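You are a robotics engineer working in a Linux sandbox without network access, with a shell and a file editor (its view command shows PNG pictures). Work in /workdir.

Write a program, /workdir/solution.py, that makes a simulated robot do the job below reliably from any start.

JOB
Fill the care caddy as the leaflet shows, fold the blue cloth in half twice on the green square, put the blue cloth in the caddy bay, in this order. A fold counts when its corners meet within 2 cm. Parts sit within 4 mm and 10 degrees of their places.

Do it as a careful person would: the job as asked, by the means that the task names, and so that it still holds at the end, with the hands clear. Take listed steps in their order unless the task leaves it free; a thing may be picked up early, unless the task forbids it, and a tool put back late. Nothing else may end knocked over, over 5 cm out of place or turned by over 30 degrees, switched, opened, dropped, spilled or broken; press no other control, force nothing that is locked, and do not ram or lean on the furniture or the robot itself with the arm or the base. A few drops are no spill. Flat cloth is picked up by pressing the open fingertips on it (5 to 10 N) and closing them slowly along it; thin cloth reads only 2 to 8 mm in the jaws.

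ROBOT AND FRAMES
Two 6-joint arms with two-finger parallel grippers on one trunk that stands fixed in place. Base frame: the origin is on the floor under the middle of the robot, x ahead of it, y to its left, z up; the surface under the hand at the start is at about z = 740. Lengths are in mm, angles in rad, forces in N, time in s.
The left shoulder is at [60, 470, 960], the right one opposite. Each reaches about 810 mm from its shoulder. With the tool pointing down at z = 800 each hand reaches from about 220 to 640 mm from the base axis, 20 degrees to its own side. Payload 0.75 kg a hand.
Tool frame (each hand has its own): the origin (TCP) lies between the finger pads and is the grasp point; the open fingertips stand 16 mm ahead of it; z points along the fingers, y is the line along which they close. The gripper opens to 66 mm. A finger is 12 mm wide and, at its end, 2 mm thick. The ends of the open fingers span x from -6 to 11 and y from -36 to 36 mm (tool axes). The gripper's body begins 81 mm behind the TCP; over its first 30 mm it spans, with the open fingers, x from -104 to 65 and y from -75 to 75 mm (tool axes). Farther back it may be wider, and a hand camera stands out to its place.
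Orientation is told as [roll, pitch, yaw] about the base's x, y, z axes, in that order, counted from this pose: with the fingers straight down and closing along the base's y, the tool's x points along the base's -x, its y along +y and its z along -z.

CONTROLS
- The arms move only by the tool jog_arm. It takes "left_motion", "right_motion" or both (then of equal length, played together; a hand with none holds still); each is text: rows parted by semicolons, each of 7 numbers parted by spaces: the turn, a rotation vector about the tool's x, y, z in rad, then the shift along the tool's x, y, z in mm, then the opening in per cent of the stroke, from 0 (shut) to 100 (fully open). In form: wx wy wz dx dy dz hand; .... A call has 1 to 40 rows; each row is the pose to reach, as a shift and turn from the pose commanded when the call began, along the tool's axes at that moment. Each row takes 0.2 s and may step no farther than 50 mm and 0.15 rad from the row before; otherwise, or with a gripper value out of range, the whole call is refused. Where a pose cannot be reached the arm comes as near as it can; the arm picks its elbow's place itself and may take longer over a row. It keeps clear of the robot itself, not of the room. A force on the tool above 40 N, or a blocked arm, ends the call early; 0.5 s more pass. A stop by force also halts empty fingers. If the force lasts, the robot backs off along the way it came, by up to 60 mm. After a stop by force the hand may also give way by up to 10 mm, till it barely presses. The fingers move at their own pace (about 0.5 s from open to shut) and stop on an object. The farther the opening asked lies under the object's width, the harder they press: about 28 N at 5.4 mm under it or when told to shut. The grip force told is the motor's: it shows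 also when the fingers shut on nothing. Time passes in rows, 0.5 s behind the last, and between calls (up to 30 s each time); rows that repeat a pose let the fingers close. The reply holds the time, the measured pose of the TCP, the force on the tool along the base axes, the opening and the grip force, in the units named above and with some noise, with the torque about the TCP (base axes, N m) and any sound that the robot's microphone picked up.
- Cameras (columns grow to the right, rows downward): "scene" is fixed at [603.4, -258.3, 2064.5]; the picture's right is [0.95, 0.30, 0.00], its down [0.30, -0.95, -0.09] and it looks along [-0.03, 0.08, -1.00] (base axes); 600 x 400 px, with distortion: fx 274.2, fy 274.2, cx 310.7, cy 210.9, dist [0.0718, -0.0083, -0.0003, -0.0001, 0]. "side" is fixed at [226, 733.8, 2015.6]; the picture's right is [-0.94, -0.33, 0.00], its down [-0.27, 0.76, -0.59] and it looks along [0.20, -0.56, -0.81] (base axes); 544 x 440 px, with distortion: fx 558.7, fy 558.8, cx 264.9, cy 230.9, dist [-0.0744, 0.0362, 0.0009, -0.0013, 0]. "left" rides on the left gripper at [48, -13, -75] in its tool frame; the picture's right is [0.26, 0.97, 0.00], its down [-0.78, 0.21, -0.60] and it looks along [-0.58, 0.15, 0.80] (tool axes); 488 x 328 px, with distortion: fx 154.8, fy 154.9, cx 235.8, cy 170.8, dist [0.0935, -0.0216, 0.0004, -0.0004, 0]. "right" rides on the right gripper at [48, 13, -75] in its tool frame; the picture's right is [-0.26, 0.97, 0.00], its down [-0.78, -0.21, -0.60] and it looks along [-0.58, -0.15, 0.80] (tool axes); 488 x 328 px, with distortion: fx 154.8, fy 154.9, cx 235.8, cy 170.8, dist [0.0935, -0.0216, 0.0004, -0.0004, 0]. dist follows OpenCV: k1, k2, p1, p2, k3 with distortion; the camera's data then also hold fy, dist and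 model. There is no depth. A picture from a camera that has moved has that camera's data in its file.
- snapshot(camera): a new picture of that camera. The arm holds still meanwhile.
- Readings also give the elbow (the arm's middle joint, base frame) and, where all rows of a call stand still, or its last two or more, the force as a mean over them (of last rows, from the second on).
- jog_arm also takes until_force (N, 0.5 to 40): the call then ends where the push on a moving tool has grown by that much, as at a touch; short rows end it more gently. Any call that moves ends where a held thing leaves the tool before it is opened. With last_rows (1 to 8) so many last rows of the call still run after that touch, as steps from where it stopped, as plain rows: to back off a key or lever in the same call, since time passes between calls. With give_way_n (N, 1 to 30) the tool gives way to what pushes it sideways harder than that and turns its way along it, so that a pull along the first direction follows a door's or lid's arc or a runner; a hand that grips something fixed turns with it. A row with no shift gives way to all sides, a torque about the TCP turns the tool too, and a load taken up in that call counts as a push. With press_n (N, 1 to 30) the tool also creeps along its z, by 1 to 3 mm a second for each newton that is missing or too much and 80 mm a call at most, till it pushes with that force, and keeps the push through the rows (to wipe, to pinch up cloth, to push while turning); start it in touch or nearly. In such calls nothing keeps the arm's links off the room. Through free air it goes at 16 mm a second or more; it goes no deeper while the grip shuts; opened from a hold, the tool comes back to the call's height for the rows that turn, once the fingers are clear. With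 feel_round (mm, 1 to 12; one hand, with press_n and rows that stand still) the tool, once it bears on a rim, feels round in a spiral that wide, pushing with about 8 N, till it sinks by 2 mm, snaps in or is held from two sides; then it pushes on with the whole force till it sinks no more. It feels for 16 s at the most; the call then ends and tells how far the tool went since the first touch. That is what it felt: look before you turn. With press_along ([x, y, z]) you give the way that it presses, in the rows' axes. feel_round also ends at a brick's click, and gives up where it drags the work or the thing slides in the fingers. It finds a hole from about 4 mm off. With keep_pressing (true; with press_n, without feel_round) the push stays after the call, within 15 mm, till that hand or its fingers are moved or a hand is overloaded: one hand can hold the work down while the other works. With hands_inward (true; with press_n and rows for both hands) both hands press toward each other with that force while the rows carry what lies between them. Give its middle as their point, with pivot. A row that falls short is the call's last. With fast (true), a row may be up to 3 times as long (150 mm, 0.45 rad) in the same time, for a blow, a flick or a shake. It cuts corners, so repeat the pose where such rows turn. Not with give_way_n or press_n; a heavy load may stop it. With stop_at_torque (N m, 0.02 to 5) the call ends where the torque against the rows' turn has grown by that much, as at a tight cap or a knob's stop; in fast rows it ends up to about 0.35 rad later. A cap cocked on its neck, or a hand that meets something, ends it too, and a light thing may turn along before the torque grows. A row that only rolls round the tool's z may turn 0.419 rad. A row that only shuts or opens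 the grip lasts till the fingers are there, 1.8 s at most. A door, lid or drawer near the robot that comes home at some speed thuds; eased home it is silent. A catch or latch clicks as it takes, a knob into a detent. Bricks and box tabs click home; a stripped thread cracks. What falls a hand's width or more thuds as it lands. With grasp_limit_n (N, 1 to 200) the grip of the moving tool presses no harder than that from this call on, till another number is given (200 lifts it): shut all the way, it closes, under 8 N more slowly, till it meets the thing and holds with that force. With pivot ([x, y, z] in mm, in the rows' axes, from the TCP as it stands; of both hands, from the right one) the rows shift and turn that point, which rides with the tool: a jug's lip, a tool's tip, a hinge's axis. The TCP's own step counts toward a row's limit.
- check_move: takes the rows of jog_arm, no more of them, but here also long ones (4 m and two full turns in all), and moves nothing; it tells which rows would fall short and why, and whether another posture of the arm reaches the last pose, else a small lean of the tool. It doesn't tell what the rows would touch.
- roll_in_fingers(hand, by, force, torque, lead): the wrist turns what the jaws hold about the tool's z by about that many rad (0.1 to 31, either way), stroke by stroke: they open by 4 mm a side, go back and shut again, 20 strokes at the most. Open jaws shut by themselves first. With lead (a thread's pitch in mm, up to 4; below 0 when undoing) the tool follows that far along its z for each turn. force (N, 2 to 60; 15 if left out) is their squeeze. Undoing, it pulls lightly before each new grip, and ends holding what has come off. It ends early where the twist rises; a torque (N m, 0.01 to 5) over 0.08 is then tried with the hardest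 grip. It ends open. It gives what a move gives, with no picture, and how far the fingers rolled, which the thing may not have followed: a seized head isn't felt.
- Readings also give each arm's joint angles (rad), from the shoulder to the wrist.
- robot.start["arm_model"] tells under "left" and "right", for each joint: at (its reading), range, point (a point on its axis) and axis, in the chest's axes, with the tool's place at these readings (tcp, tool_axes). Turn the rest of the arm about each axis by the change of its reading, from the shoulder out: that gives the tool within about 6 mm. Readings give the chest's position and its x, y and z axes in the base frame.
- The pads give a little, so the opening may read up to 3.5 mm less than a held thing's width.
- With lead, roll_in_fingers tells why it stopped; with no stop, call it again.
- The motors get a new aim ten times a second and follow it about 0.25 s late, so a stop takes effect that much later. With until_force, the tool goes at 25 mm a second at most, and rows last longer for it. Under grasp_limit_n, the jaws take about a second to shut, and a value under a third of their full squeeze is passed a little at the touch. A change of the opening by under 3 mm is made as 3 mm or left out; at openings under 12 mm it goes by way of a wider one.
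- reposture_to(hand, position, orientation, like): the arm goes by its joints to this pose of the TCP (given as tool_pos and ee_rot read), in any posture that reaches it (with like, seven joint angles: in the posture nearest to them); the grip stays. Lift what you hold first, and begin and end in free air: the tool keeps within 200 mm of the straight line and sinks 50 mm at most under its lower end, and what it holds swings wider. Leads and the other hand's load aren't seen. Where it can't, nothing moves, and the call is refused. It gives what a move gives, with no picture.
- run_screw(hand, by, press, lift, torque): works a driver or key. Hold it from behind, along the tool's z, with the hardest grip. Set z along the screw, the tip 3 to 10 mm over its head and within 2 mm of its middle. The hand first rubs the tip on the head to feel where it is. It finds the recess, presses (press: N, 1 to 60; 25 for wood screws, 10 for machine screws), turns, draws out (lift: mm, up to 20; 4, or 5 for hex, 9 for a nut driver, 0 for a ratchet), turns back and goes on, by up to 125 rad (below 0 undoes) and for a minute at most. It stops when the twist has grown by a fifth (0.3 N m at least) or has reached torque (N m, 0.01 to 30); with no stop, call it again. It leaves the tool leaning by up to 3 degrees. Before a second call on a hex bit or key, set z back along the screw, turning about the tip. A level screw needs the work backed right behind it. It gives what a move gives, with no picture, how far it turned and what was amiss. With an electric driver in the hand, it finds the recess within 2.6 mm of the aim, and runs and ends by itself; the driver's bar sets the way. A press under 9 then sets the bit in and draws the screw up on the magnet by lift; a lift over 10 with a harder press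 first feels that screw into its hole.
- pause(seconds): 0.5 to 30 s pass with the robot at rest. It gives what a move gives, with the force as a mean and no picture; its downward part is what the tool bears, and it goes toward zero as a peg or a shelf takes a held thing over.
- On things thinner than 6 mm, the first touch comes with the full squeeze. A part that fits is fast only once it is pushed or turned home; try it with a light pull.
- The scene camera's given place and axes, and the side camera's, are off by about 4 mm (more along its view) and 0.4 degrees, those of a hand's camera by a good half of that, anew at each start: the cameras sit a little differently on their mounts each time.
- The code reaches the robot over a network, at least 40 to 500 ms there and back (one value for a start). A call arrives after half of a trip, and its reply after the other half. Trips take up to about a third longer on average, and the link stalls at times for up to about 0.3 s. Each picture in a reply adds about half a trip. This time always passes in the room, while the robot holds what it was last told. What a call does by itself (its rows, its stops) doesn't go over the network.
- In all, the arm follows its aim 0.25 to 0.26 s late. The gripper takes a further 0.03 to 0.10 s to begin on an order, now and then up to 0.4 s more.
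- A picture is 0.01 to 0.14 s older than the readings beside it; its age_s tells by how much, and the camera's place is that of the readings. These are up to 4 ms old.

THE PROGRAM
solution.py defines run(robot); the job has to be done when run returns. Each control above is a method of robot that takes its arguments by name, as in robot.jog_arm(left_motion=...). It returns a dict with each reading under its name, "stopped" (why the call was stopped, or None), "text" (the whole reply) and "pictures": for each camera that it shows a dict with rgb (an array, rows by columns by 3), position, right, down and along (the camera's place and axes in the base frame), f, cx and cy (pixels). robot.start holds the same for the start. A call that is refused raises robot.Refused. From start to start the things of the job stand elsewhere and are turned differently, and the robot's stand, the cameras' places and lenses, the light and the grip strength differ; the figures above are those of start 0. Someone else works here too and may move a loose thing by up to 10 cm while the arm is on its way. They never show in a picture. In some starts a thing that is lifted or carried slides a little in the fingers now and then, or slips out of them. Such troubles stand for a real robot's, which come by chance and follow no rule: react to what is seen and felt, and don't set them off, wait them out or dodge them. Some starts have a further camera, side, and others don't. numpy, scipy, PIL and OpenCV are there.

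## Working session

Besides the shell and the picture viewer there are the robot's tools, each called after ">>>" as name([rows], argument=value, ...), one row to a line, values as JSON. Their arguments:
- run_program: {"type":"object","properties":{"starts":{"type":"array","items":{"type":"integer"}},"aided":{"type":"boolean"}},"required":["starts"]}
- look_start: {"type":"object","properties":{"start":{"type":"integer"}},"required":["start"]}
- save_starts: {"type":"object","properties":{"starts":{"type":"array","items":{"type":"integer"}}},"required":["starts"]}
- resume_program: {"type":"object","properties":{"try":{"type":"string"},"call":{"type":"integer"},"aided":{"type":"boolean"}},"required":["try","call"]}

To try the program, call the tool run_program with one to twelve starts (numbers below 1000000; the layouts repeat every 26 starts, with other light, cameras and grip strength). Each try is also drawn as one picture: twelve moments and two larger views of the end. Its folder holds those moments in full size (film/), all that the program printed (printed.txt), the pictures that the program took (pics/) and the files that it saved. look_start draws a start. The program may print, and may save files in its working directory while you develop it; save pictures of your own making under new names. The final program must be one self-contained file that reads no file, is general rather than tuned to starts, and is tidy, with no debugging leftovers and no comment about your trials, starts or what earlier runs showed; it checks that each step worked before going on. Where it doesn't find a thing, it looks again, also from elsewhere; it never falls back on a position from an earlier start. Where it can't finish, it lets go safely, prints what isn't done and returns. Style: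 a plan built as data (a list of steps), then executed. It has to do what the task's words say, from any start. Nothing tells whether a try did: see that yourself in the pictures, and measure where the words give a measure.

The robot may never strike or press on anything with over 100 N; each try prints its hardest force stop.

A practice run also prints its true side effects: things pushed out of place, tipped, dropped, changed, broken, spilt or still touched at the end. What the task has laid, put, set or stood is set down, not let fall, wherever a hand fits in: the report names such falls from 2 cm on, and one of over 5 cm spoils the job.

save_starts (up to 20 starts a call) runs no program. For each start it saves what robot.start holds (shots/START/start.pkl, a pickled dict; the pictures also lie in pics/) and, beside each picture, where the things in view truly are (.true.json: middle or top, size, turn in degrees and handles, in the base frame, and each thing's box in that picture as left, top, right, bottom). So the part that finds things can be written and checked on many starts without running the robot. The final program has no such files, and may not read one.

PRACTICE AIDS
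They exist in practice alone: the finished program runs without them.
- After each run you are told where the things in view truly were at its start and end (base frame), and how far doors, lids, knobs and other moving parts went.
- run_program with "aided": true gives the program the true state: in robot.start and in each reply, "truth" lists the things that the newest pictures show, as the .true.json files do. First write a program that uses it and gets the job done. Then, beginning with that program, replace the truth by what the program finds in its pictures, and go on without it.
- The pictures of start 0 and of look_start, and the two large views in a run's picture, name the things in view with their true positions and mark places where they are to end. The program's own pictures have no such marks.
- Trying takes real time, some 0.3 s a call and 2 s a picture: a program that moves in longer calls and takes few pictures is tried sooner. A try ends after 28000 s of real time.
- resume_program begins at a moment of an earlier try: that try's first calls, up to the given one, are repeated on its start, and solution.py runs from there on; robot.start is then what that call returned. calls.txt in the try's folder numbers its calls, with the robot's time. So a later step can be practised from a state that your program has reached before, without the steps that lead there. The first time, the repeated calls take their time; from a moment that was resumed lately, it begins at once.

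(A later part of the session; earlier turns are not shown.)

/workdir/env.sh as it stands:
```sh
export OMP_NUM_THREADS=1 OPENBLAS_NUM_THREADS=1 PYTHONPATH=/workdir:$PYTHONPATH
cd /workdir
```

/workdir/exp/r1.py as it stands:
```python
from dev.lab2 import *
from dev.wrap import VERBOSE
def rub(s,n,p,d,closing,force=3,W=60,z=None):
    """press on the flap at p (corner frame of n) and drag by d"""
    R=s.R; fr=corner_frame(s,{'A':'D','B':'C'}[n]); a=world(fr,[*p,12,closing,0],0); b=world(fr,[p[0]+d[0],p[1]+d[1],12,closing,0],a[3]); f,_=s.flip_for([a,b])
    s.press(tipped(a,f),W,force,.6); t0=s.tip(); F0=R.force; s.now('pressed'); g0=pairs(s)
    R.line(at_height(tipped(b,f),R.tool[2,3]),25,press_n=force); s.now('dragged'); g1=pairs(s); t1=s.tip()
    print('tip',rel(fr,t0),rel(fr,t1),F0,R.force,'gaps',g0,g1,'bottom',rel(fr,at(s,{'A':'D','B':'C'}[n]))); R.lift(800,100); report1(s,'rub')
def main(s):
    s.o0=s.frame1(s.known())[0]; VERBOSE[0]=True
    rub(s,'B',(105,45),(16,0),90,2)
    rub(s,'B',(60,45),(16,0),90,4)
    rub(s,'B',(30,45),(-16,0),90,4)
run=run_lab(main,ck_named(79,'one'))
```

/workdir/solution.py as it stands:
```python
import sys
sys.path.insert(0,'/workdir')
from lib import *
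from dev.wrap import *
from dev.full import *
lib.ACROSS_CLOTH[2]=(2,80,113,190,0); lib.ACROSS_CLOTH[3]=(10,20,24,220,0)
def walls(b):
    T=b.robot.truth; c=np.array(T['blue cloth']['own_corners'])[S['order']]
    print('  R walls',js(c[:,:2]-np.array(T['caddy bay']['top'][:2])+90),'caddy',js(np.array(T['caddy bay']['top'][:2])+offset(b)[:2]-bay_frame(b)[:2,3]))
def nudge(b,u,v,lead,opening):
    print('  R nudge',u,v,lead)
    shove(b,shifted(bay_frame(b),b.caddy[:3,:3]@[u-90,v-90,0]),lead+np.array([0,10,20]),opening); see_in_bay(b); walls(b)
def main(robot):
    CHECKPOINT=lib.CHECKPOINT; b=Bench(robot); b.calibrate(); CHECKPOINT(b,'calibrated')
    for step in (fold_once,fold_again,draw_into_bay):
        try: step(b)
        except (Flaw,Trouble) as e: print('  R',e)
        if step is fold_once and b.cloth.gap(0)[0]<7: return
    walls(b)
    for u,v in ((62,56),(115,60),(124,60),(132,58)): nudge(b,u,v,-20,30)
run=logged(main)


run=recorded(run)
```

```bash
cd /workdir && . ./env.sh; for r in 123 124 126 127; do echo "##### $r"; for f in runs/${r}_*/full.txt; do grep -q "R pull" $f && echo ${f:14:4} $(grep -m1 "R variant" $f | cut -c12-) $(grep "R pull" $f | awk '{print $4}') '|' $(grep -m1 "R strip" $f | awk '{print $4,$5,$6,$7}') $(grep -m1 "R strip" $f | grep -o "top [0-9]* \S*") $(grep -m1 "R stack" $f | awk '{print "=>",$4}'); done; done
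```

```text
##### 123
##### 124
##### 126
1357 1 [-5,-20]pre140 [-1,-16]d129 [-5,71]more146 [-6,70]then150 | A [-28,51] B [-6,71] top 43 [123,126,123,124,129,119,96] => 137/138
1359 1 [20,-26]pre140 [17,-12]d146 | A [-2,14] B [17,-12] top 19 [140,139,144,144,143,144,144] => 53/58
1360 1 [17,-18]pre140 [14,-2]d147 | A [17,5] B [11,-1] top 17 [140,142,143,145,145,141,141] => 15/15
1376 1 [11,-21]pre140 [6,1]d145 | A [2,11] B [6,-1] top 18 [141,141,142,142,142,144,140] => 10/14
1383 2 [-1,-21]pre140 [0,-17]d132 [-3,33]more150 [-3,34]then148 | A [-27,42] B [-4,34] top 43 [122,126,125,124,128,123,100] => 33/33
1385 2 [6,-19]pre140 [4,-1]d139 | A [-1,10] B [4,-4] top 18 [135,133,135,136,136,142,139] => 14/18
1386 2 [-4,-16]pre140 [-2,-10]d131 [-7,51]more149 [-8,51]then147 | A [4,13] B [-9,51] top 44 [125,128,126,126,129,135,133] => 52/52
1402 2 [-2,-17]pre140 [0,1]d139 | A [1,5] B [0,-3] top 19 [135,134,135,134,133,138,139] => 22/22
1409 0 [0,-24]pre140 [2,-16]d130 [-2,38]more146 [-2,38]then146 | A [6,20] B [-4,38] top 48 [105,130,125,126,128,111,86] => 42/43
1411 0 [-3,-20]pre140 [-1,-20]d132 [0,30]more150 [2,37]then150 | A [-20,36] B [2,37] top 44 [125,128,127,126,129,137,140] => 39/42
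1412 0 [21,-21]pre144 [16,-3]d147 | A [20,5] B [15,-1] top 19 [139,141,141,145,147,144,146] => 17/22
1428 0 [9,-16]pre140 [6,2]d143 | A [18,1] B [4,2] top 17 [143,146,146,145,144,144,141] => 18/19
##### 127
1435 [8,2,3]d147 | A [17,1] B [8,1] top 17 [140,143,145,146,146,114,85] => 15/21
1437 [0,-12,9]d133 [0,-2,5]m136 | A [17,11] B [0,-3] top 38 [106,133,137,138,137,140,139] => 21/22
1454 [-2,-15,12]d131 [-1,-12,15]m132 [-1,7,8]m138 | A [18,6] B [-2,5] top 30 [127,131,137,140,142,144,139] => 13/22
1461 [1,-15,11]d132 [1,-6,8]m134 | A [20,8] B [0,-2] top 33 [122,131,137,138,138,113,85] => 11/12
1463 [-14,-10,16]d131 [-13,-8,21]m131 [-12,-8,23]m131 [-22,25,10]m131 | A [47,2] B [-23,25] top 37 [130,142,144,140,134,131,129] => 53/55
1480 [2,4,3]d144 | A [2,8] B [2,1] top 19 [137,137,140,140,142,146,144] => 8/17
1487 [5,6,3]d144 | A [19,-1] B [4,5] top 17 [137,141,140,142,142,110,84] => 12/18
1489 [10,4,3]d149 | A [23,3] B [10,4] top 18 [136,138,141,146,138,132,135] => 18/21
1506 [-6,-13,13]d131 [-9,3,11]m131 | A [17,0] B [-10,3] top 40 [107,134,135,134,131,133,136] => 15/16
```

```bash
cd /workdir && ls && cat env.sh && cat build.py && wc -l src/*.py && ls exp | tail -20
```

```text
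__pycache__
build.py
clean.py
dev
env.sh
exp
lib.py
model16.pkl
model2.pkl
mont.py
old
pics
runs
shots
sim
solution.py
src
start0
summ.py
t.py
t1.log
v
export OMP_NUM_THREADS=1 OPENBLAS_NUM_THREADS=1 PYTHONPATH=/workdir:$PYTHONPATH
cd /workdir
"""build.py [exp.py]: write lib.py (all of src); solution.py is the clean program, or a dev runner if an experiment is given."""
import sys,glob
files=sorted(glob.glob('/workdir/src/*.py'))
def joined(fs): return '\n\n\n'.join(open(f).read().strip('\n') for f in fs)+'\n'
open('/workdir/lib.py','w').write(joined(files))
clean=''.join(l for l in joined([f for f in files if '99_dev' not in f]).splitlines(True) if not l.rstrip().endswith('#dev'))
open('/workdir/clean.py','w').write(clean)
src=clean
if len(sys.argv)>1:
    src="import sys\nsys.path.insert(0,'/workdir')\nfrom lib import *\nfrom dev.wrap import *\n"+open(sys.argv[1]).read()+'\n\nrun=recorded(run)\n'
open('/workdir/solution.py','w').write(src)
    28 src/00_head.py
    97 src/10_geometry.py
   227 src/20_arm.py
    70 src/25_gripper.py
   186 src/30_picture.py
   260 src/40_calibration.py
   191 src/50_parts.py
   130 src/55_bench.py
   139 src/60_handling.py
   201 src/65_filling.py
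   226 src/70_cloth_sight.py
   176 src/75_cloth_moves.py
   326 src/80_folding.py
    88 src/90_plan.py
    18 src/99_dev.py
  2363 total
fold9.py
hand1.py
hand2.py
hand3.py
hand4.py
hang1.py
hang2.py
k1.py
k2.py
m1.py
model.py
q1.py
q2.py
q3.py
r1.py
r2.py
survey1.py
t1.py
t2.py
two1.py
```

```bash
cd /workdir && cat src/80_folding.py src/90_plan.py
```

```text
# ---------------------------------------------------------------- folding the cloth and stowing it

# The left far corner is drawn across the cloth, which turns the right one over too; then it is lifted
# again to let the flap fall smooth, and laid on the left near corner.
ACROSS_CLOTH = [(137, 145, 50, 155, 0), (-10, 132, 58, 165, 0), (-4, 80, 113, 190, 0), (2, 20, 24, 220, 0), (112, 88, 152, 210, 0)]
DESCENT = [(30, 50, 100, 217, 0), (12, 30, 45, 222, 8), (14, 20, 14, 225, 25)]
FIRST_FOLD = Stroke(135, (-10, 34), 2, ACROSS_CLOTH + DESCENT, 151, aside=7)
SECOND_FOLD = Stroke(135, (-16, 44), 4, [(210, 60, 90, 145, 0), (130, 110, 100, 165, 0), (50, 100, 80, 195, 0),
                                         (35, 50, 60, 215, 0), (21.5, 22.5, 22, 225, 15)], tipping=6)
LAYING_BACK = [(36, 38, 55, 45, 0), (22, 23, 25, 45, -12), (23, 22, 14, 45, -25)]
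AIMS = np.array([(5, 5), (2, 1)])  # where the upper corners should lie on the lower ones; the second fold draws them out a little
MEETING, LEEWAY = 22, 31          # the gaps up to which corners seem to meet, and up to which they are better left alone
NUDGES = (68, 60, 52)             # how near to the bay's walls the stack's middle is pushed; it springs back each time


def overview(bench, arm, *targets, height=TRAVEL + 75):
    return [picture for target in targets
            for picture in bench.view(arm, on_table(target), 5, height=height, sight=(0.2, 0, -1), gazes=(8,))]


def peek(bench, frame):
    """A close picture of a corner, taken from outside along its diagonal."""
    inward = unit(frame[:3, 0] + frame[:3, 1])
    for distance in (70, 55, 40, 25, 10):
        tool = tool_pose(on_table(frame[:3, 3] - distance * inward, 28 + FINGERTIP), bearing(inward), 0, 10)
        if clearance(apply(tool, HAND_POINTS), ROBOT_BLOCKS) > -10:
            break
    with contextlib.suppress(Trouble):
        hover(bench, bench.right, tool, STROKE, 0)
    return bench.right.look()


def folding_place(bench):
    """The place on the green square where the right arm reaches all corners of the open cloth."""
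    x, y = bench.square[:2, 3]
    x = max(x - 142, 475)
    return on_table([x, min(y + 130, bench.right.shoulder[1] - 3 * (x - 475))])


def see_open_cloth(bench):
    """Find the open cloth, looking first where it was last."""
    def look_at(spot):
        return open_cloth(overview(bench, bench.right, *on_table(spot) + [(-60, 0, 0), (10, 0, 0)], height=TRAVEL + 150), grid)

    x, y = bench.square[:2, 3]
    grid = table_grid((x - 420, x + 340), (y - 340, y + 680), 4.0, TABLE)
    spots = [(x - 50, y + 350), folding_place(bench), (x, y - 120), (x + 90, y + 100)]
    for spot in [bench.cloth.middle, *spots] if bench.cloth else spots:
        cloth = look_at(spot)
        if cloth and norm(cloth.middle - on_table(spot)) > 50:
            cloth = look_at(cloth.middle)
        if cloth:
            bench.cloth = cloth
            NOTE(bench, "open")  #dev
            return cloth
    raise Trouble("the open cloth is not to be seen")


def free_from_leaflet(bench):
    """If the leaflet's foot stands on the open cloth, ease it back, so that it is not dragged along."""
    for _ in range(2):
        foot = see_open_cloth(bench).notch
        if foot is None or bench.leaflet.distance(foot) > 10 or apply(inverse(bench.caddy), foot)[1] > -CADDY_HALF[1] - 40:
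            return
        print("  R notch", foot)  #dev
        pin_and_push(bench, foot + bench.caddy[:3, :3] @ [-14, 15, 0], bearing(bench.caddy[:3, 0]))


def spread_on_square(bench, goal):
    """Slide the open cloth to this place on the green square."""
    free_from_leaflet(bench)
    for patience in (1, 1, 1, 1.3, 1.7, 2.5):
        middle, yaw = bench.cloth.middle, bearing(np.sum(bench.cloth.upper - bench.cloth.lower, 0))
        way = goal - middle
        in_reach = norm((bench.cloth.upper[LEFT] - bench.right.shoulder)[:2]) < 592
        if np.all(np.abs([*way[:2], yaw]) < patience * np.array([12, 25, 6])) and in_reach:
            return
        lead = yaw + 90 * round((bearing(way if norm(way) > 12 else level(-90)) - yaw) / 90)
        slide_upright(bench, middle + 100 * level(lead), goal + 100 * level(lead - yaw), lead + 90, -yaw)
        bench.cloth = Cloth(bench.cloth.lower + way, bench.cloth.upper + way)
        see_open_cloth(bench)
    raise Trouble("the cloth does not slide to its place on the green square")


def follower(cloth, side):
    """A function that tells from a picture where an upper corner is to go.

    That is its lower one, which slides a little; but the place stays behind where the crease draws that along.
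    """
    def track(picture):
        frame = cloth.frame(side)
        tip = outermost(picture, frame)
        if tip is not None:
            cloth.lower[1 - side] += 0.7 * frame[:3, 1] * ((tip - frame[:3, 3]) @ frame[:3, 1])
            cloth.lower[side] = tip
            sightings.append(tip)
            cloth.doubts = np.roll([3.0, 7.0], side)
        NOTE(CURRENT[0], "track %d" % (tip is not None), side, frame)  #dev
        drawn = max((sightings[0] - sightings[-1]) @ frame[:3, 0] - 2, 0) if sightings else 0
        return cloth.frame(side) @ pose([min(1.2 * drawn, 18), -min(0.5 * drawn, 7), 0])

    cloth.doubts, sightings = (9.0, 9.0), []
    return track


def carry_down(hold, frame, stances, track):
    """Carry a corner through its last stances and lay it down, sighting its place anew at each."""
    for stance in stances:
        if not hold.carry(frame, [stance]):
            return release(hold.arm)
        frame = track(hold.arm.look())
    hold.lay_down(frame, stances[-1])


def lay_flap(bench):
    """Carry the far half over onto the near half; False if the pinch caught nothing."""
    def far_corner(picture):
        guess = pose(cloth.upper[LEFT], frame[:3, :3] * [-1, 1, 1])
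        seen, share = fit_corner(guess, [picture], 70, 4)
        print("   far corner %.2f" % share, (seen - guess)[:3, 3])  #dev
        return seen[:3, 3] if share > 0.4 else outermost(picture, guess)

    cloth, frame = bench.cloth, bench.cloth.frame(LEFT)
    CURRENT[0] = bench  #dev
    hold = pinch(bench, FIRST_FOLD, cloth.upper[LEFT], frame, far_corner)
    if not hold:
        return False
    track = follower(cloth, LEFT)
    hold.carry(frame, ACROSS_CLOTH)
    picture = hold.arm.look()
    frame = track(picture)
    surplus = np.clip(CLOTH / 2 - crease_depth(picture, cloth.frame(LEFT)), 0, 10)
    print("  R depth %.0f" % crease_depth(picture, cloth.frame(LEFT)))  #dev
    carry_down(hold, frame, np.array(DESCENT) + [surplus, 0, 0, 0, 0], track)
    return True


def see_strip(bench, handled=None):
    """Find the four corners of the cloth that is folded once."""
    cloth, choices = bench.cloth, {}
    middle = apply(cloth.frame(RIGHT), [CLOTH / 4, CLOTH / 2, 0])
    depths, centre = crease_of(cloth_points(overview(bench, bench.right, middle), middle, 220, 8), cloth.frame(RIGHT))
    for side in (LEFT, RIGHT):
        picture = peek(bench, cloth.frame(side))
        choices[side] = corner_choices(picture, cloth.frame(side), 12 if side == handled else 30)
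    bench.cloth = folded_strip(cloth, (choices[LEFT], choices[RIGHT]), depths, centre)
    bench.cloth.tip = outermost(picture, bench.cloth.frame(RIGHT))
    NOTE(bench, "strip", depths)  #dev


def misfit(cloth, side):
    """How far an upper corner is from where it should lie, towards the crease and towards the other side."""
    return cloth.gap(side) - AIMS[side]


def correction(cloth, side):
    """The stroke that takes an upper corner beyond its place, as it springs back, and then onto it."""
    miss = misfit(cloth, side)
    end = AIMS[side] + 19 + np.clip(0.35 * miss, -7, 4 * (side == RIGHT))
    beyond = end - np.clip(0.7 * miss, 0, 12) * (miss[0] > 0)
    height = 55 if miss[0] > 14 else 22
    stances = [(*(end + 0.7 * miss + 4), height, 45, 0), (*beyond, 0.5 * height + 7, 45, -12), (*end, 14, 45, -25)]
    return Stroke(45, (-10, 34), 2 if min(cloth.gap(side)) < -15 else 0.7, stances)


def even_up(bench):
    """Move the upper corners until they lie near the lower ones; tells the wider gap that is left."""
    for tries_left in range(2, -1, -1):
        keep_on_square(bench)
        gap, side = max((norm(bench.cloth.gap(side)), side) for side in (LEFT, RIGHT))
        if gap < LEEWAY or not tries_left:
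            return gap
        print("  R fix", "AB"[side], np.round(correction(bench.cloth, side).stances[1][:3]))  #dev
        cloth, stroke = bench.cloth, correction(bench.cloth, side)
        hold = pinch(bench, stroke, cloth.upper[side], cloth.frame(side))
        if hold:
            carry_down(hold, cloth.frame(side), stroke.stances, follower(cloth, side))
        bench.cloth.skew += 3.5 if side == LEFT else -4.5
        see_strip(bench, side)


def keep_on_square(bench):
    """Slide the strip back if it has come too near to the square's near or left edge."""
    cloth = bench.cloth
    corners = np.vstack([cloth.lower, cloth.upper]) - bench.square[:3, 3]
    over = np.array([-SQUARE_HALF - corners[:, 0].min(), corners[:, 1].max() - SQUARE_HALF, 0])
    if over[:2].max() > 0:
        start, shift = apply(cloth.frame(RIGHT), [80, CLOTH / 2, 0]), np.maximum(over + 25, 0) * [1, -1, 0]
        slide_upright(bench, start, start + shift, bearing(cloth.frame(RIGHT)[:3, 1]), 0)
        cloth.lower, cloth.doubts = cloth.lower + shift, (8.0, 8.0)
        print("  R slid", shift)  #dev
        see_strip(bench)


def fold_once(bench):
    """Fold the far half of the cloth onto the near half."""
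    for _ in range(4):
        spread_on_square(bench, folding_place(bench))
        if lay_flap(bench):
            break
    else:
        raise Trouble("the fingers do not catch the cloth's corner")
    see_strip(bench)
    CHECKPOINT(bench, "one")  #dev
    if even_up(bench) > MEETING:
        raise Flaw("the corners do not meet")


def see_stack(bench, around, diagonal):
    bench.stack = Stack.of(cloth_points(overview(bench, bench.right, around), around, 220, 8), diagonal)
    print("   stack", bench.stack.frame[:2, 3], "%.0f" % bearing(bench.stack.frame[:3, 0]), bench.stack.sides, "%.2f" % bench.stack.fullness)  #dev
    NOTE(bench, "stack")  #dev


def fold_again(bench):
    """Fold the left half of the strip onto the right half."""
    def track(picture):
        tip = None if cloth.tip is None else outermost(picture, pose(cloth.tip, place[:3, :3]))
        if tip is not None:
            place[:2, 3] += (tip - cloth.tip)[:2]
            cloth.tip = tip
        NOTE(bench, "place %d" % (tip is not None), place)  #dev
        return place

    for _ in range(4):
        cloth = bench.cloth
        CURRENT[0] = bench  #dev
        ends = (cloth.lower + cloth.upper) / 2
        along = flat(ends[LEFT] - ends[RIGHT])
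        place = pose(on_table(ends[RIGHT]), np.c_[along, np.cross(along, UP), UP])
        inward = place[:3, :3] @ level(SECOND_FOLD.closing)
        outset = max(abs((cloth.upper - cloth.lower)[LEFT] @ inward) / 2 - 4, 0)
        place = place @ pose(-outset * level(45))
        hold = pinch(bench, SECOND_FOLD, ends[LEFT] - outset * inward, place)
        if hold:
            hold.carry(place, SECOND_FOLD.stances[:1])
            left_behind = outermost(hold.arm.look(), cloth.frame(LEFT) @ pose([10, 10, 0]))
            if left_behind is None:
                hold.carry(place, SECOND_FOLD.stances[1:-1])
                carry_down(hold, track(hold.arm.look()), SECOND_FOLD.stances[-1:], track)
                break
            print("  R lost")  #dev
            cloth.lower[LEFT] = left_behind
            carry_down(hold, cloth.frame(LEFT), LAYING_BACK, follower(cloth, LEFT))
        see_strip(bench)
    else:
        raise Trouble("the fingers do not hold both layers of the cloth")
    see_stack(bench, apply(place, [70, 70, 0]), bearing(along) - 45)
    if not bench.stack.tidy:
        raise Flaw("the folded cloth is not square")


def bay_frame(bench):
    """The middle of the bay, at the table's height; its x is the diagonal along which the cloth comes in."""
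    return flat_pose(*apply(bench.caddy, BAY_CENTRE)[:2], np.radians(bearing(bench.caddy[:3, 0]) + 45))


def drag_stroke(bench):
    """The stroke that draws the stack by its folded corner over the bay's wall, as far in as the arm reaches."""
    arm, stack, bay = bench.right, bench.stack, bay_frame(bench)
    back = bearing(bay[:3, 0]) + 180

    def lean_for(point):
        leans = range(12, 41, 2)
        return next((lean for lean in leans if arm.slack(stance_pose([*apply(bay, point), back, lean], False)) > 3), None)

    end = next(reach for reach in range(55, -200, -5) if lean_for((reach, 0, 20)))
    start, closing = apply(inverse(bay), stack.folded_corner), bearing(-stack.frame[:3, 0]) - back + 180
    points = [(-250, -46, 45), (-190, -21, 53), (min(end - 45, -40), 0, 53), (end - 20, 0, 41), (end, 0, 20)]
    leans = np.maximum.accumulate([lean_for(point) or 40 for point in points])
    lifted = (*(start + 20 * level(closing) + 45 * UP), closing, 0)
    return Stroke(closing, (-15, 47), 6, [lifted] + [(*point, 180, lean) for point, lean in zip(points, leans)], speed=90)


def see_in_bay(bench):
    """Find the stack at the bay; tells by how much it seems to reach over the rim."""
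    bay = bay_frame(bench)
    pictures = overview(bench, bench.busy, bay[:3, 3], apply(bay, [-90, 0, 0]))
    bench.stack = Stack.of(cloth_points(pictures, bay[:3, 3], 260, 14), bearing(bay[:3, 0]))
    outline = apply(inverse(bench.caddy), cloth_points(pictures, bay[:3, 3], 260, DECK - TABLE)) - BAY_CENTRE
    print("   stack", bay[:3, 3] - bench.stack.frame[:3, 3], bench.stack.sides, np.sort(np.abs(outline[:, :2]).max(1))[[-1, -5, -20]])  #dev
    NOTE(bench, "stack")  #dev
    return np.sort(np.abs(outline[:, :2]).max(1))[-5] - BAY_HALF


def shove(bench, goal, leads, opening):
    """Slide the stack to a pose, pressing on the first of these places along its diagonal that an arm reaches."""
    frame = bench.stack.frame
    twist = bearing(goal[:3, 0]) - bearing(frame[:3, 0])
    for lead in leads:
        ends = apply(frame, [lead, 0, 0]), apply(goal, [lead, 0, 0])
        ways = {arm: slide_poses(arm, *ends, twist, opening, bench.blocks(hollow=True)) for arm in bench.arms}
        if any(ways.values()):
            arm = min(filter(ways.get, ways), key=lambda option: ways[option][0] + 15 * (option is not bench.busy))
            print("   shove", arm.name, ways[arm][0], lead, goal[:3, 3] - frame[:3, 3], twist)  #dev
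            return slide(bench, arm, *ways[arm][1], opening)


def draw_into_bay(bench):
    """Draw the folded cloth into the bay and slide it on until none of it shows beyond the rim."""
    bay = bay_frame(bench)
    for _ in range(3):
        stroke = drag_stroke(bench)
        hold = pinch(bench, stroke, bench.stack.folded_corner, bay)
        if hold:
            hold.carry(bay, stroke.stances)
            hold.lay_down(bay, stroke.stances[-1])
            break
        see_stack(bench, bench.stack.frame[:3, 3], bearing(bench.stack.frame[:3, 0]))
    CHECKPOINT(bench, "dragged")  #dev
    for _ in range(6):
        overhang = see_in_bay(bench)
        way = norm(bay[:3, 3] - bench.stack.frame[:3, 3])
        if overhang <= 2 and way < 22:
            return
        shove(bench, bay, min(10 + way / 2, 40) - np.arange(0, 61, 12), 60)
    raise Trouble("the cloth does not slide into the bay")


def square_up(bench):
    """Nudge the stack's loose edges against two walls of the bay, which brings its corners together."""
    for distance in NUDGES:
        shove(bench, bay_frame(bench) @ pose([(distance - BAY_HALF) * np.sqrt(2), 0, 0]), (-20, -10, 0), 30)
        overhang = see_in_bay(bench)
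    if overhang > 8:
        raise Flaw("the cloth stands out over the bay's rim")
# ---------------------------------------------------------------- the plan

def uncover(bench, goal):
    """Slide the cloth off what it may hide, once nothing stands on it or in its way."""
    for _ in range(8):
        see_open_cloth(bench)
        cloth = bench.cloth
        room = [Block(flat_pose(*(cloth.middle + share * (goal - cloth.middle))[:2],
                                (1 - share) * np.radians(bearing(cloth.frame(LEFT)[:3, 0]))), (CLOTH / 2, CLOTH / 2, 200))
                for share in np.linspace(0, 1, 5)]
        hindrances = [part for part in bench.loose() if part.pose is not None and clearance(part.middle(), room) < part.radius + 12]
        if not hindrances:
            return spread_on_square(bench, goal)
        move = next(filter(None, (move_aside(bench, part, room) for part in hindrances)), None)
        if move is None:
            break
        try:
            make_move(bench, move)
        except Trouble as trouble:
            print(f"looking again, since {trouble}")
            bench.survey(move.part)
    raise Trouble("the cloth cannot be cleared")


def bring_home(bench, name):
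    """Bring one part to its place in the caddy."""
    part, retreats = bench.parts[name], [0, 120, 240]
    for _ in range(12):
        try:
            if part.pose is None:
                bench.survey(part)
                REPORT(bench)  #dev
            if part.pose is None and retreats and not part.mishaps:
                uncover(bench, folding_place(bench) - retreats.pop(0) * level(90))
                continue
            if part.pose is None:
                raise Trouble(f"the {name} is not to be seen")
            move = next_move(bench, part)
            print("  move", move.part.name, move.arm.name, "cost %.0f" % move.cost, move.goal[:3, 3], "tilt %.0f" % np.degrees(np.arccos(min(1, -move.place[2, 2]))))  #dev
            make_move(bench, move)
            if part.home:
                return
        except Trouble as trouble:
            print(f"looking again, since {trouble}")
            part.pose = None
    raise Trouble(f"the {name} could not be brought to its place")


PLAN = [
    ("find the caddy and the green square", Bench.calibrate, ()),
    ("put the grease tub in its pocket", bring_home, ("tub",)),
    ("press the lid on the tub", bring_home, ("lid",)),
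    ("put the oil bottle in its pocket", bring_home, ("bottle",)),
    ("press the cap on the bottle", bring_home, ("cap",)),
    ("put the red brush in the red ring", bring_home, ("red",)),
    ("put the yellow brush in the yellow ring", bring_home, ("yellow",)),
    ("put the purple brush in the purple ring", bring_home, ("purple",)),
    ("fold the cloth in half on the green square", fold_once, ()),
    ("fold the cloth in half again", fold_again, ()),
    ("put the cloth in the bay", draw_into_bay, ()),
    ("square up the cloth in the bay", square_up, ()),
]


def withdraw(bench):
    """Open the hands and take them clear."""
    for arm in bench.arms:
        if arm.opening < 30:
            arm.set_opening(STROKE, 2)
        if arm is bench.busy:
            park(arm)


def run(robot):
    bench, undone = Bench(robot), [words for words, _, _ in PLAN]
    try:
        for words, step, arguments in PLAN:
            try:
                step(bench, *arguments)
                undone.remove(words)
            except Flaw as flaw:
                print(f"going on, although {flaw}")
            CHECKPOINT(bench, words)  #dev
    except (Trouble, robot.Refused) as trouble:
        print(f"stopping, since {trouble}")
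    finally:
        print("Not done: " + "; ".join(undone) if undone else "All steps are done.")
        withdraw(bench)
```

```bash
cd /workdir && cat src/75_cloth_moves.py; cat exp/q3.py; cat /tmp/r1.py
```

```text
# ---------------------------------------------------------------- taking hold of the cloth
# A stance is x, y, z of the fingertips, the bearing of the line on which they close, and by how much
# the tool's back leans towards that bearing (degrees).

TIP = np.array([2.0, 0.0, FINGERTIP])
PINCH_FORCE, SLIDE_FORCE = 7, 5
THINNEST = 0.8                    # the least opening that pinched cloth shows


def stance_pose(stance, flipped):
    x, y, z, closing, lean = stance
    axes = turn(level(closing + 90) * np.radians(lean)) @ tool_pose((0, 0, 0), closing + 90, 0, 180 * flipped)[:3, :3]
    return pose([x, y, z] - axes @ TIP, axes)


def way_through(stances, flipped):
    """The tool's poses, from 0 to 1, on straight lines from stance to stance."""
    stances = np.array(stances)
    marks = np.cumsum([0] + [max(norm(step[:3]), 1.5 * norm(step[3:]), 1) for step in np.diff(stances, axis=0)])
    return lambda share: stance_pose([np.interp(share * marks[-1], marks, column) for column in stances.T], flipped)


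def better_flip(arm, stances):
    """Which way round the hand goes through these stances with more room in its joints."""
    def room(flipped):
        tools = list(map(way_through(stances, flipped), np.linspace(0, 1, 41)))
        joints = np.array([arm.joints_for(tool) for tool in tools])
        return min(*map(arm.slack, tools), 30) - np.abs(joints[:, 5]).max() - 1000 * (np.abs(np.diff(joints, axis=0)).max() > 1.2)
    return max((False, True), key=room)


def downward(tool):
    return list(-tool[2, :3].round(4))


def hover(bench, arm, tool, opening, height=50.0):
    """Bring the hand over a pose, high enough on its way to clear the cloth."""
    bench.use(arm)
    arm.opening = opening
    travel(arm, shifted(tool, height * UP), bench.blocks() + [Block(bench.square, (SQUARE_HALF, SQUARE_HALF, 36))])


def bear_down(arm, tool, force, **options):
    """From just above, set the open fingertips on the cloth and press."""
    arm.line(tool, 90)
    arm.settle(tool, TIP, (2.5, 0.45), 3)
    arm.set_opening(arm.opening, max(8, round((apply(tool, TIP)[2] - TABLE) / 2)), press_n=force, **options)


def sweep_shut(arm, inward, opening, tipping):
    """Close the pressed fingers while the inner one stays where it is; tells the opening that is left.

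    Meanwhile the tool tips outward by so many degrees, which keeps the outer finger down on the table.
    """
    def swept(share):
        tip = pose(apply(arm.command, TIP))
        tipped = tip @ pose((0, 0, 0), turn(np.cross(inward, UP) * np.radians(tipping) * share ** 2)) @ inverse(tip) @ arm.command
        return arm.backward(shifted(tipped, inward * 0.575 * opening * min(share + 0.1, 1)))

    shares = np.arange(1, 11) / 10
    for _ in range(3):
        if arm.jog(list(map(swept, shares)), opening * (1 - shares), press_n=PINCH_FORCE):
            break
        arm.opening = opening = arm.width
        arm.set_opening(opening, 4, press_n=PINCH_FORCE)
    return arm.width


def release(arm):
    arm.set_opening(30)
    arm.line(shifted(arm.tool, -60 * arm.tool[:3, 2]), 80)


@dataclass
class Stroke:
    """How a corner is pinched and carried; its stances are told in the frame of the place that it goes to."""
    closing: float                # the direction from the outer finger to the inner one
    fingers: tuple                # how far inside the corner they are set down
    tilt: float                   # lowers the outer finger, so that it meets the table
    stances: list
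    speed: float = 110.0
    aside: float = 0.0            # how far beside the corner's diagonal it is pinched, so that it always curls the same way
    tipping: float = 0.0          # by how much the tilt grows while the fingers close


def stances_from(start, frame, stances):
    """A stance in the base frame, and those that follow it, which are told in another frame."""
    way = [np.array(start)]
    for *point, closing, lean in stances:
        way.append(np.r_[apply(frame, point), wound_near(bearing(frame[:3, :3] @ level(closing)), way[-1][3]), lean])
    return way


@dataclass
class Hold:
    """A hand with a corner of the cloth between its fingers."""
    arm: Arm
    flipped: bool
    stance: np.ndarray
    speed: float

    def carry(self, frame, stances):
        leg = stances_from(self.stance, frame, stances)
        way, self.stance = way_through(leg, self.flipped), leg[-1]
        return self.arm.free_move(lambda share: self.arm.joints_for(way(share)), self.speed)

    def lay_down(self, frame, stance):
        """Bring the corner exactly to a stance close by and let go of it."""
        self.arm.settle(stance_pose(stances_from(self.stance, frame, [stance])[-1], self.flipped), TIP, (2, 3), 2)
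        release(self.arm)


def pinch(bench, stroke, corner, frame, sight=None):
    """Take hold of a corner for a stroke; None if the pinch caught nothing.

    The inner finger pins the cloth while the outer one sweeps the corner up against it.
    sight(picture) tells the corner's place from close by.
    """
    def pinch_pose():
        middle = corner + np.mean(stroke.fingers) * inward + stroke.aside * frame[:3, :3] @ level(stroke.closing + 90)
        return stance_pose([*on_table(middle, 8 + stroke.tilt), *attitude], flipped)

    arm, inward, opening = bench.right, frame[:3, :3] @ level(stroke.closing), stroke.fingers[1] - stroke.fingers[0]
    attitude = bearing(inward), -stroke.tilt
    flipped = better_flip(arm, stances_from([*on_table(corner + stroke.fingers[1] * inward, 3), *attitude], frame, stroke.stances))
    hover(bench, arm, pinch_pose(), opening)
    corner = sight(arm.look()) if sight else corner
    if corner is None:
        return None
    bear_down(arm, pinch_pose(), PINCH_FORCE)
    width = sweep_shut(arm, inward, opening, stroke.tipping)
    print("   pinch width", arm.width)  #dev
    if width > THINNEST:
        return Hold(arm, flipped, np.r_[apply(arm.tool, TIP), attitude] - [0, 0, 0, 0, stroke.tipping], stroke.speed)
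    release(arm)
    return None


def slide_poses(arm, start, end, twist, opening, blocks):
    """The most upright poses in which two level fingertips press at start and, turned by twist, at end."""
    for lean, swing in itertools.product(range(0, 55, 3), (0, -20, 20, -40, 40, -65, 65, -90, 90)):
        heading = arm.heading_to((start + end) / 2) + swing
        tools = [tool_pose(on_table(point, 30), heading + share * twist, lean) @ pose(-TIP)
                 for point, share in ((start, -0.5), (end, 0.5))]
        if all(arm.slack(shifted(tool, -10 * UP)) > 3 and clearance(apply(tool, hand_points(opening)), blocks) > 8 for tool in tools):
            return lean, tools
    return None


def slide(bench, arm, first, last, opening=60):
    """Press the open fingertips on the cloth at one pose and push it along to another."""
    hover(bench, arm, first, opening)
    bear_down(arm, first, SLIDE_FORCE, press_along=downward(first))
    arm.line(at_height(last, arm.tool[2, 3]), 60, press_n=SLIDE_FORCE, press_along=downward(last))
    arm.lift(arm.tool[2, 3] + 50, 100)


def slide_upright(bench, start, end, closing, twist):
    stances = [np.r_[on_table(start, 9), closing, 0], np.r_[on_table(end, 9), closing + twist, 0]]
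    flipped = better_flip(bench.right, stances)
    slide(bench, bench.right, *(stance_pose(stance, flipped) for stance in stances))


def pin_and_push(bench, point, heading):
    """Pin the cloth at a point with one fingertip while the other one, as they open, pushes what stands beyond it."""
    arm, stance = bench.right, np.r_[on_table(point, 10), heading, -22]
    tool = stance_pose(stance, better_flip(arm, [stance, stance + np.r_[30 * level(heading), 0, 0]]))
    outward = tool[:3, 1] * np.sign(tool[2, 1])
    hover(bench, arm, tool, 4)
    bear_down(arm, tool, PINCH_FORCE, press_along=downward(tool))
    openings = np.linspace(4, STROKE, 13)[1:]
    arm.jog([arm.backward(shifted(arm.command, outward * (opening - 4) / 2)) for opening in openings], openings,
            press_n=PINCH_FORCE, press_along=downward(tool))
    arm.lift(arm.tool[2, 3] + 50, 100)


from dev.full import *
lib.ACROSS_CLOTH[2]=(2,80,113,190,0); lib.ACROSS_CLOTH[3]=(10,20,24,220,0)
def walls(b):
    T=b.robot.truth; c=np.array(T['blue cloth']['own_corners'])[S['order']]
    print('  R walls',js(c[:,:2]-np.array(T['caddy bay']['top'][:2])+90),'caddy',js(np.array(T['caddy bay']['top'][:2])+offset(b)[:2]-bay_frame(b)[:2,3]))
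def nudge(b,u,v,lead,opening):
    print('  R nudge',u,v,lead)
    shove(b,shifted(bay_frame(b),b.caddy[:3,:3]@[u-90,v-90,0]),lead+np.array([0,10,20]),opening); see_in_bay(b); walls(b)
def main(robot):
    CHECKPOINT=lib.CHECKPOINT; b=Bench(robot); b.calibrate(); CHECKPOINT(b,'calibrated')
    for step in (fold_once,fold_again,draw_into_bay):
        try: step(b)
        except (Flaw,Trouble) as e: print('  R',e)
        if step is fold_once and b.cloth.gap(0)[0]<7: return
    walls(b)
    for u,v in ((62,56),(115,60),(124,60),(132,58)): nudge(b,u,v,-20,30)
run=logged(main)
import glob,re,sys
for d in sorted(glob.glob('/workdir/runs/%s_*'%sys.argv[1]),key=lambda r:int(r.split('start')[1])):
    t=open(d+'/full.txt').read(); v=re.search(r'variant (\d+)',t); out=[d.split('start')[1],'V'+(v.group(1) if v else '')]
    for l in t.split('\n'):
        for pat,f in ((r'pull B5 (\S+)','B5%s'),(r'pinch width (\S+)','w%s'),(r'strip true (A \S+ B \S+) .*DC (\d+) top (\d+) \S+ yaw (\S+)','| %s DC%s top%s y%s'),(r'R fix (\S)','FIX%s'),(r'R (lost\S*)','%s')):
            m=re.search(pat,l)
            if m: out.append(f%m.groups())
        m=re.search(r'stack spread (\d+)/\d+ DCAB (\S+)',l)
        if m:
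            D,C,A,B=eval(m.group(2)); out.append('=> %s AD[%d,%d] mid[%d,%d]'%(m.group(1),A[0]-D[0],A[1]-D[1],(A[0]+D[0])/2,(A[1]+D[1])/2))
        if l.startswith('Stopped') or 'Error' in l: out.append(l[:70])
    print(' '.join(out))
```

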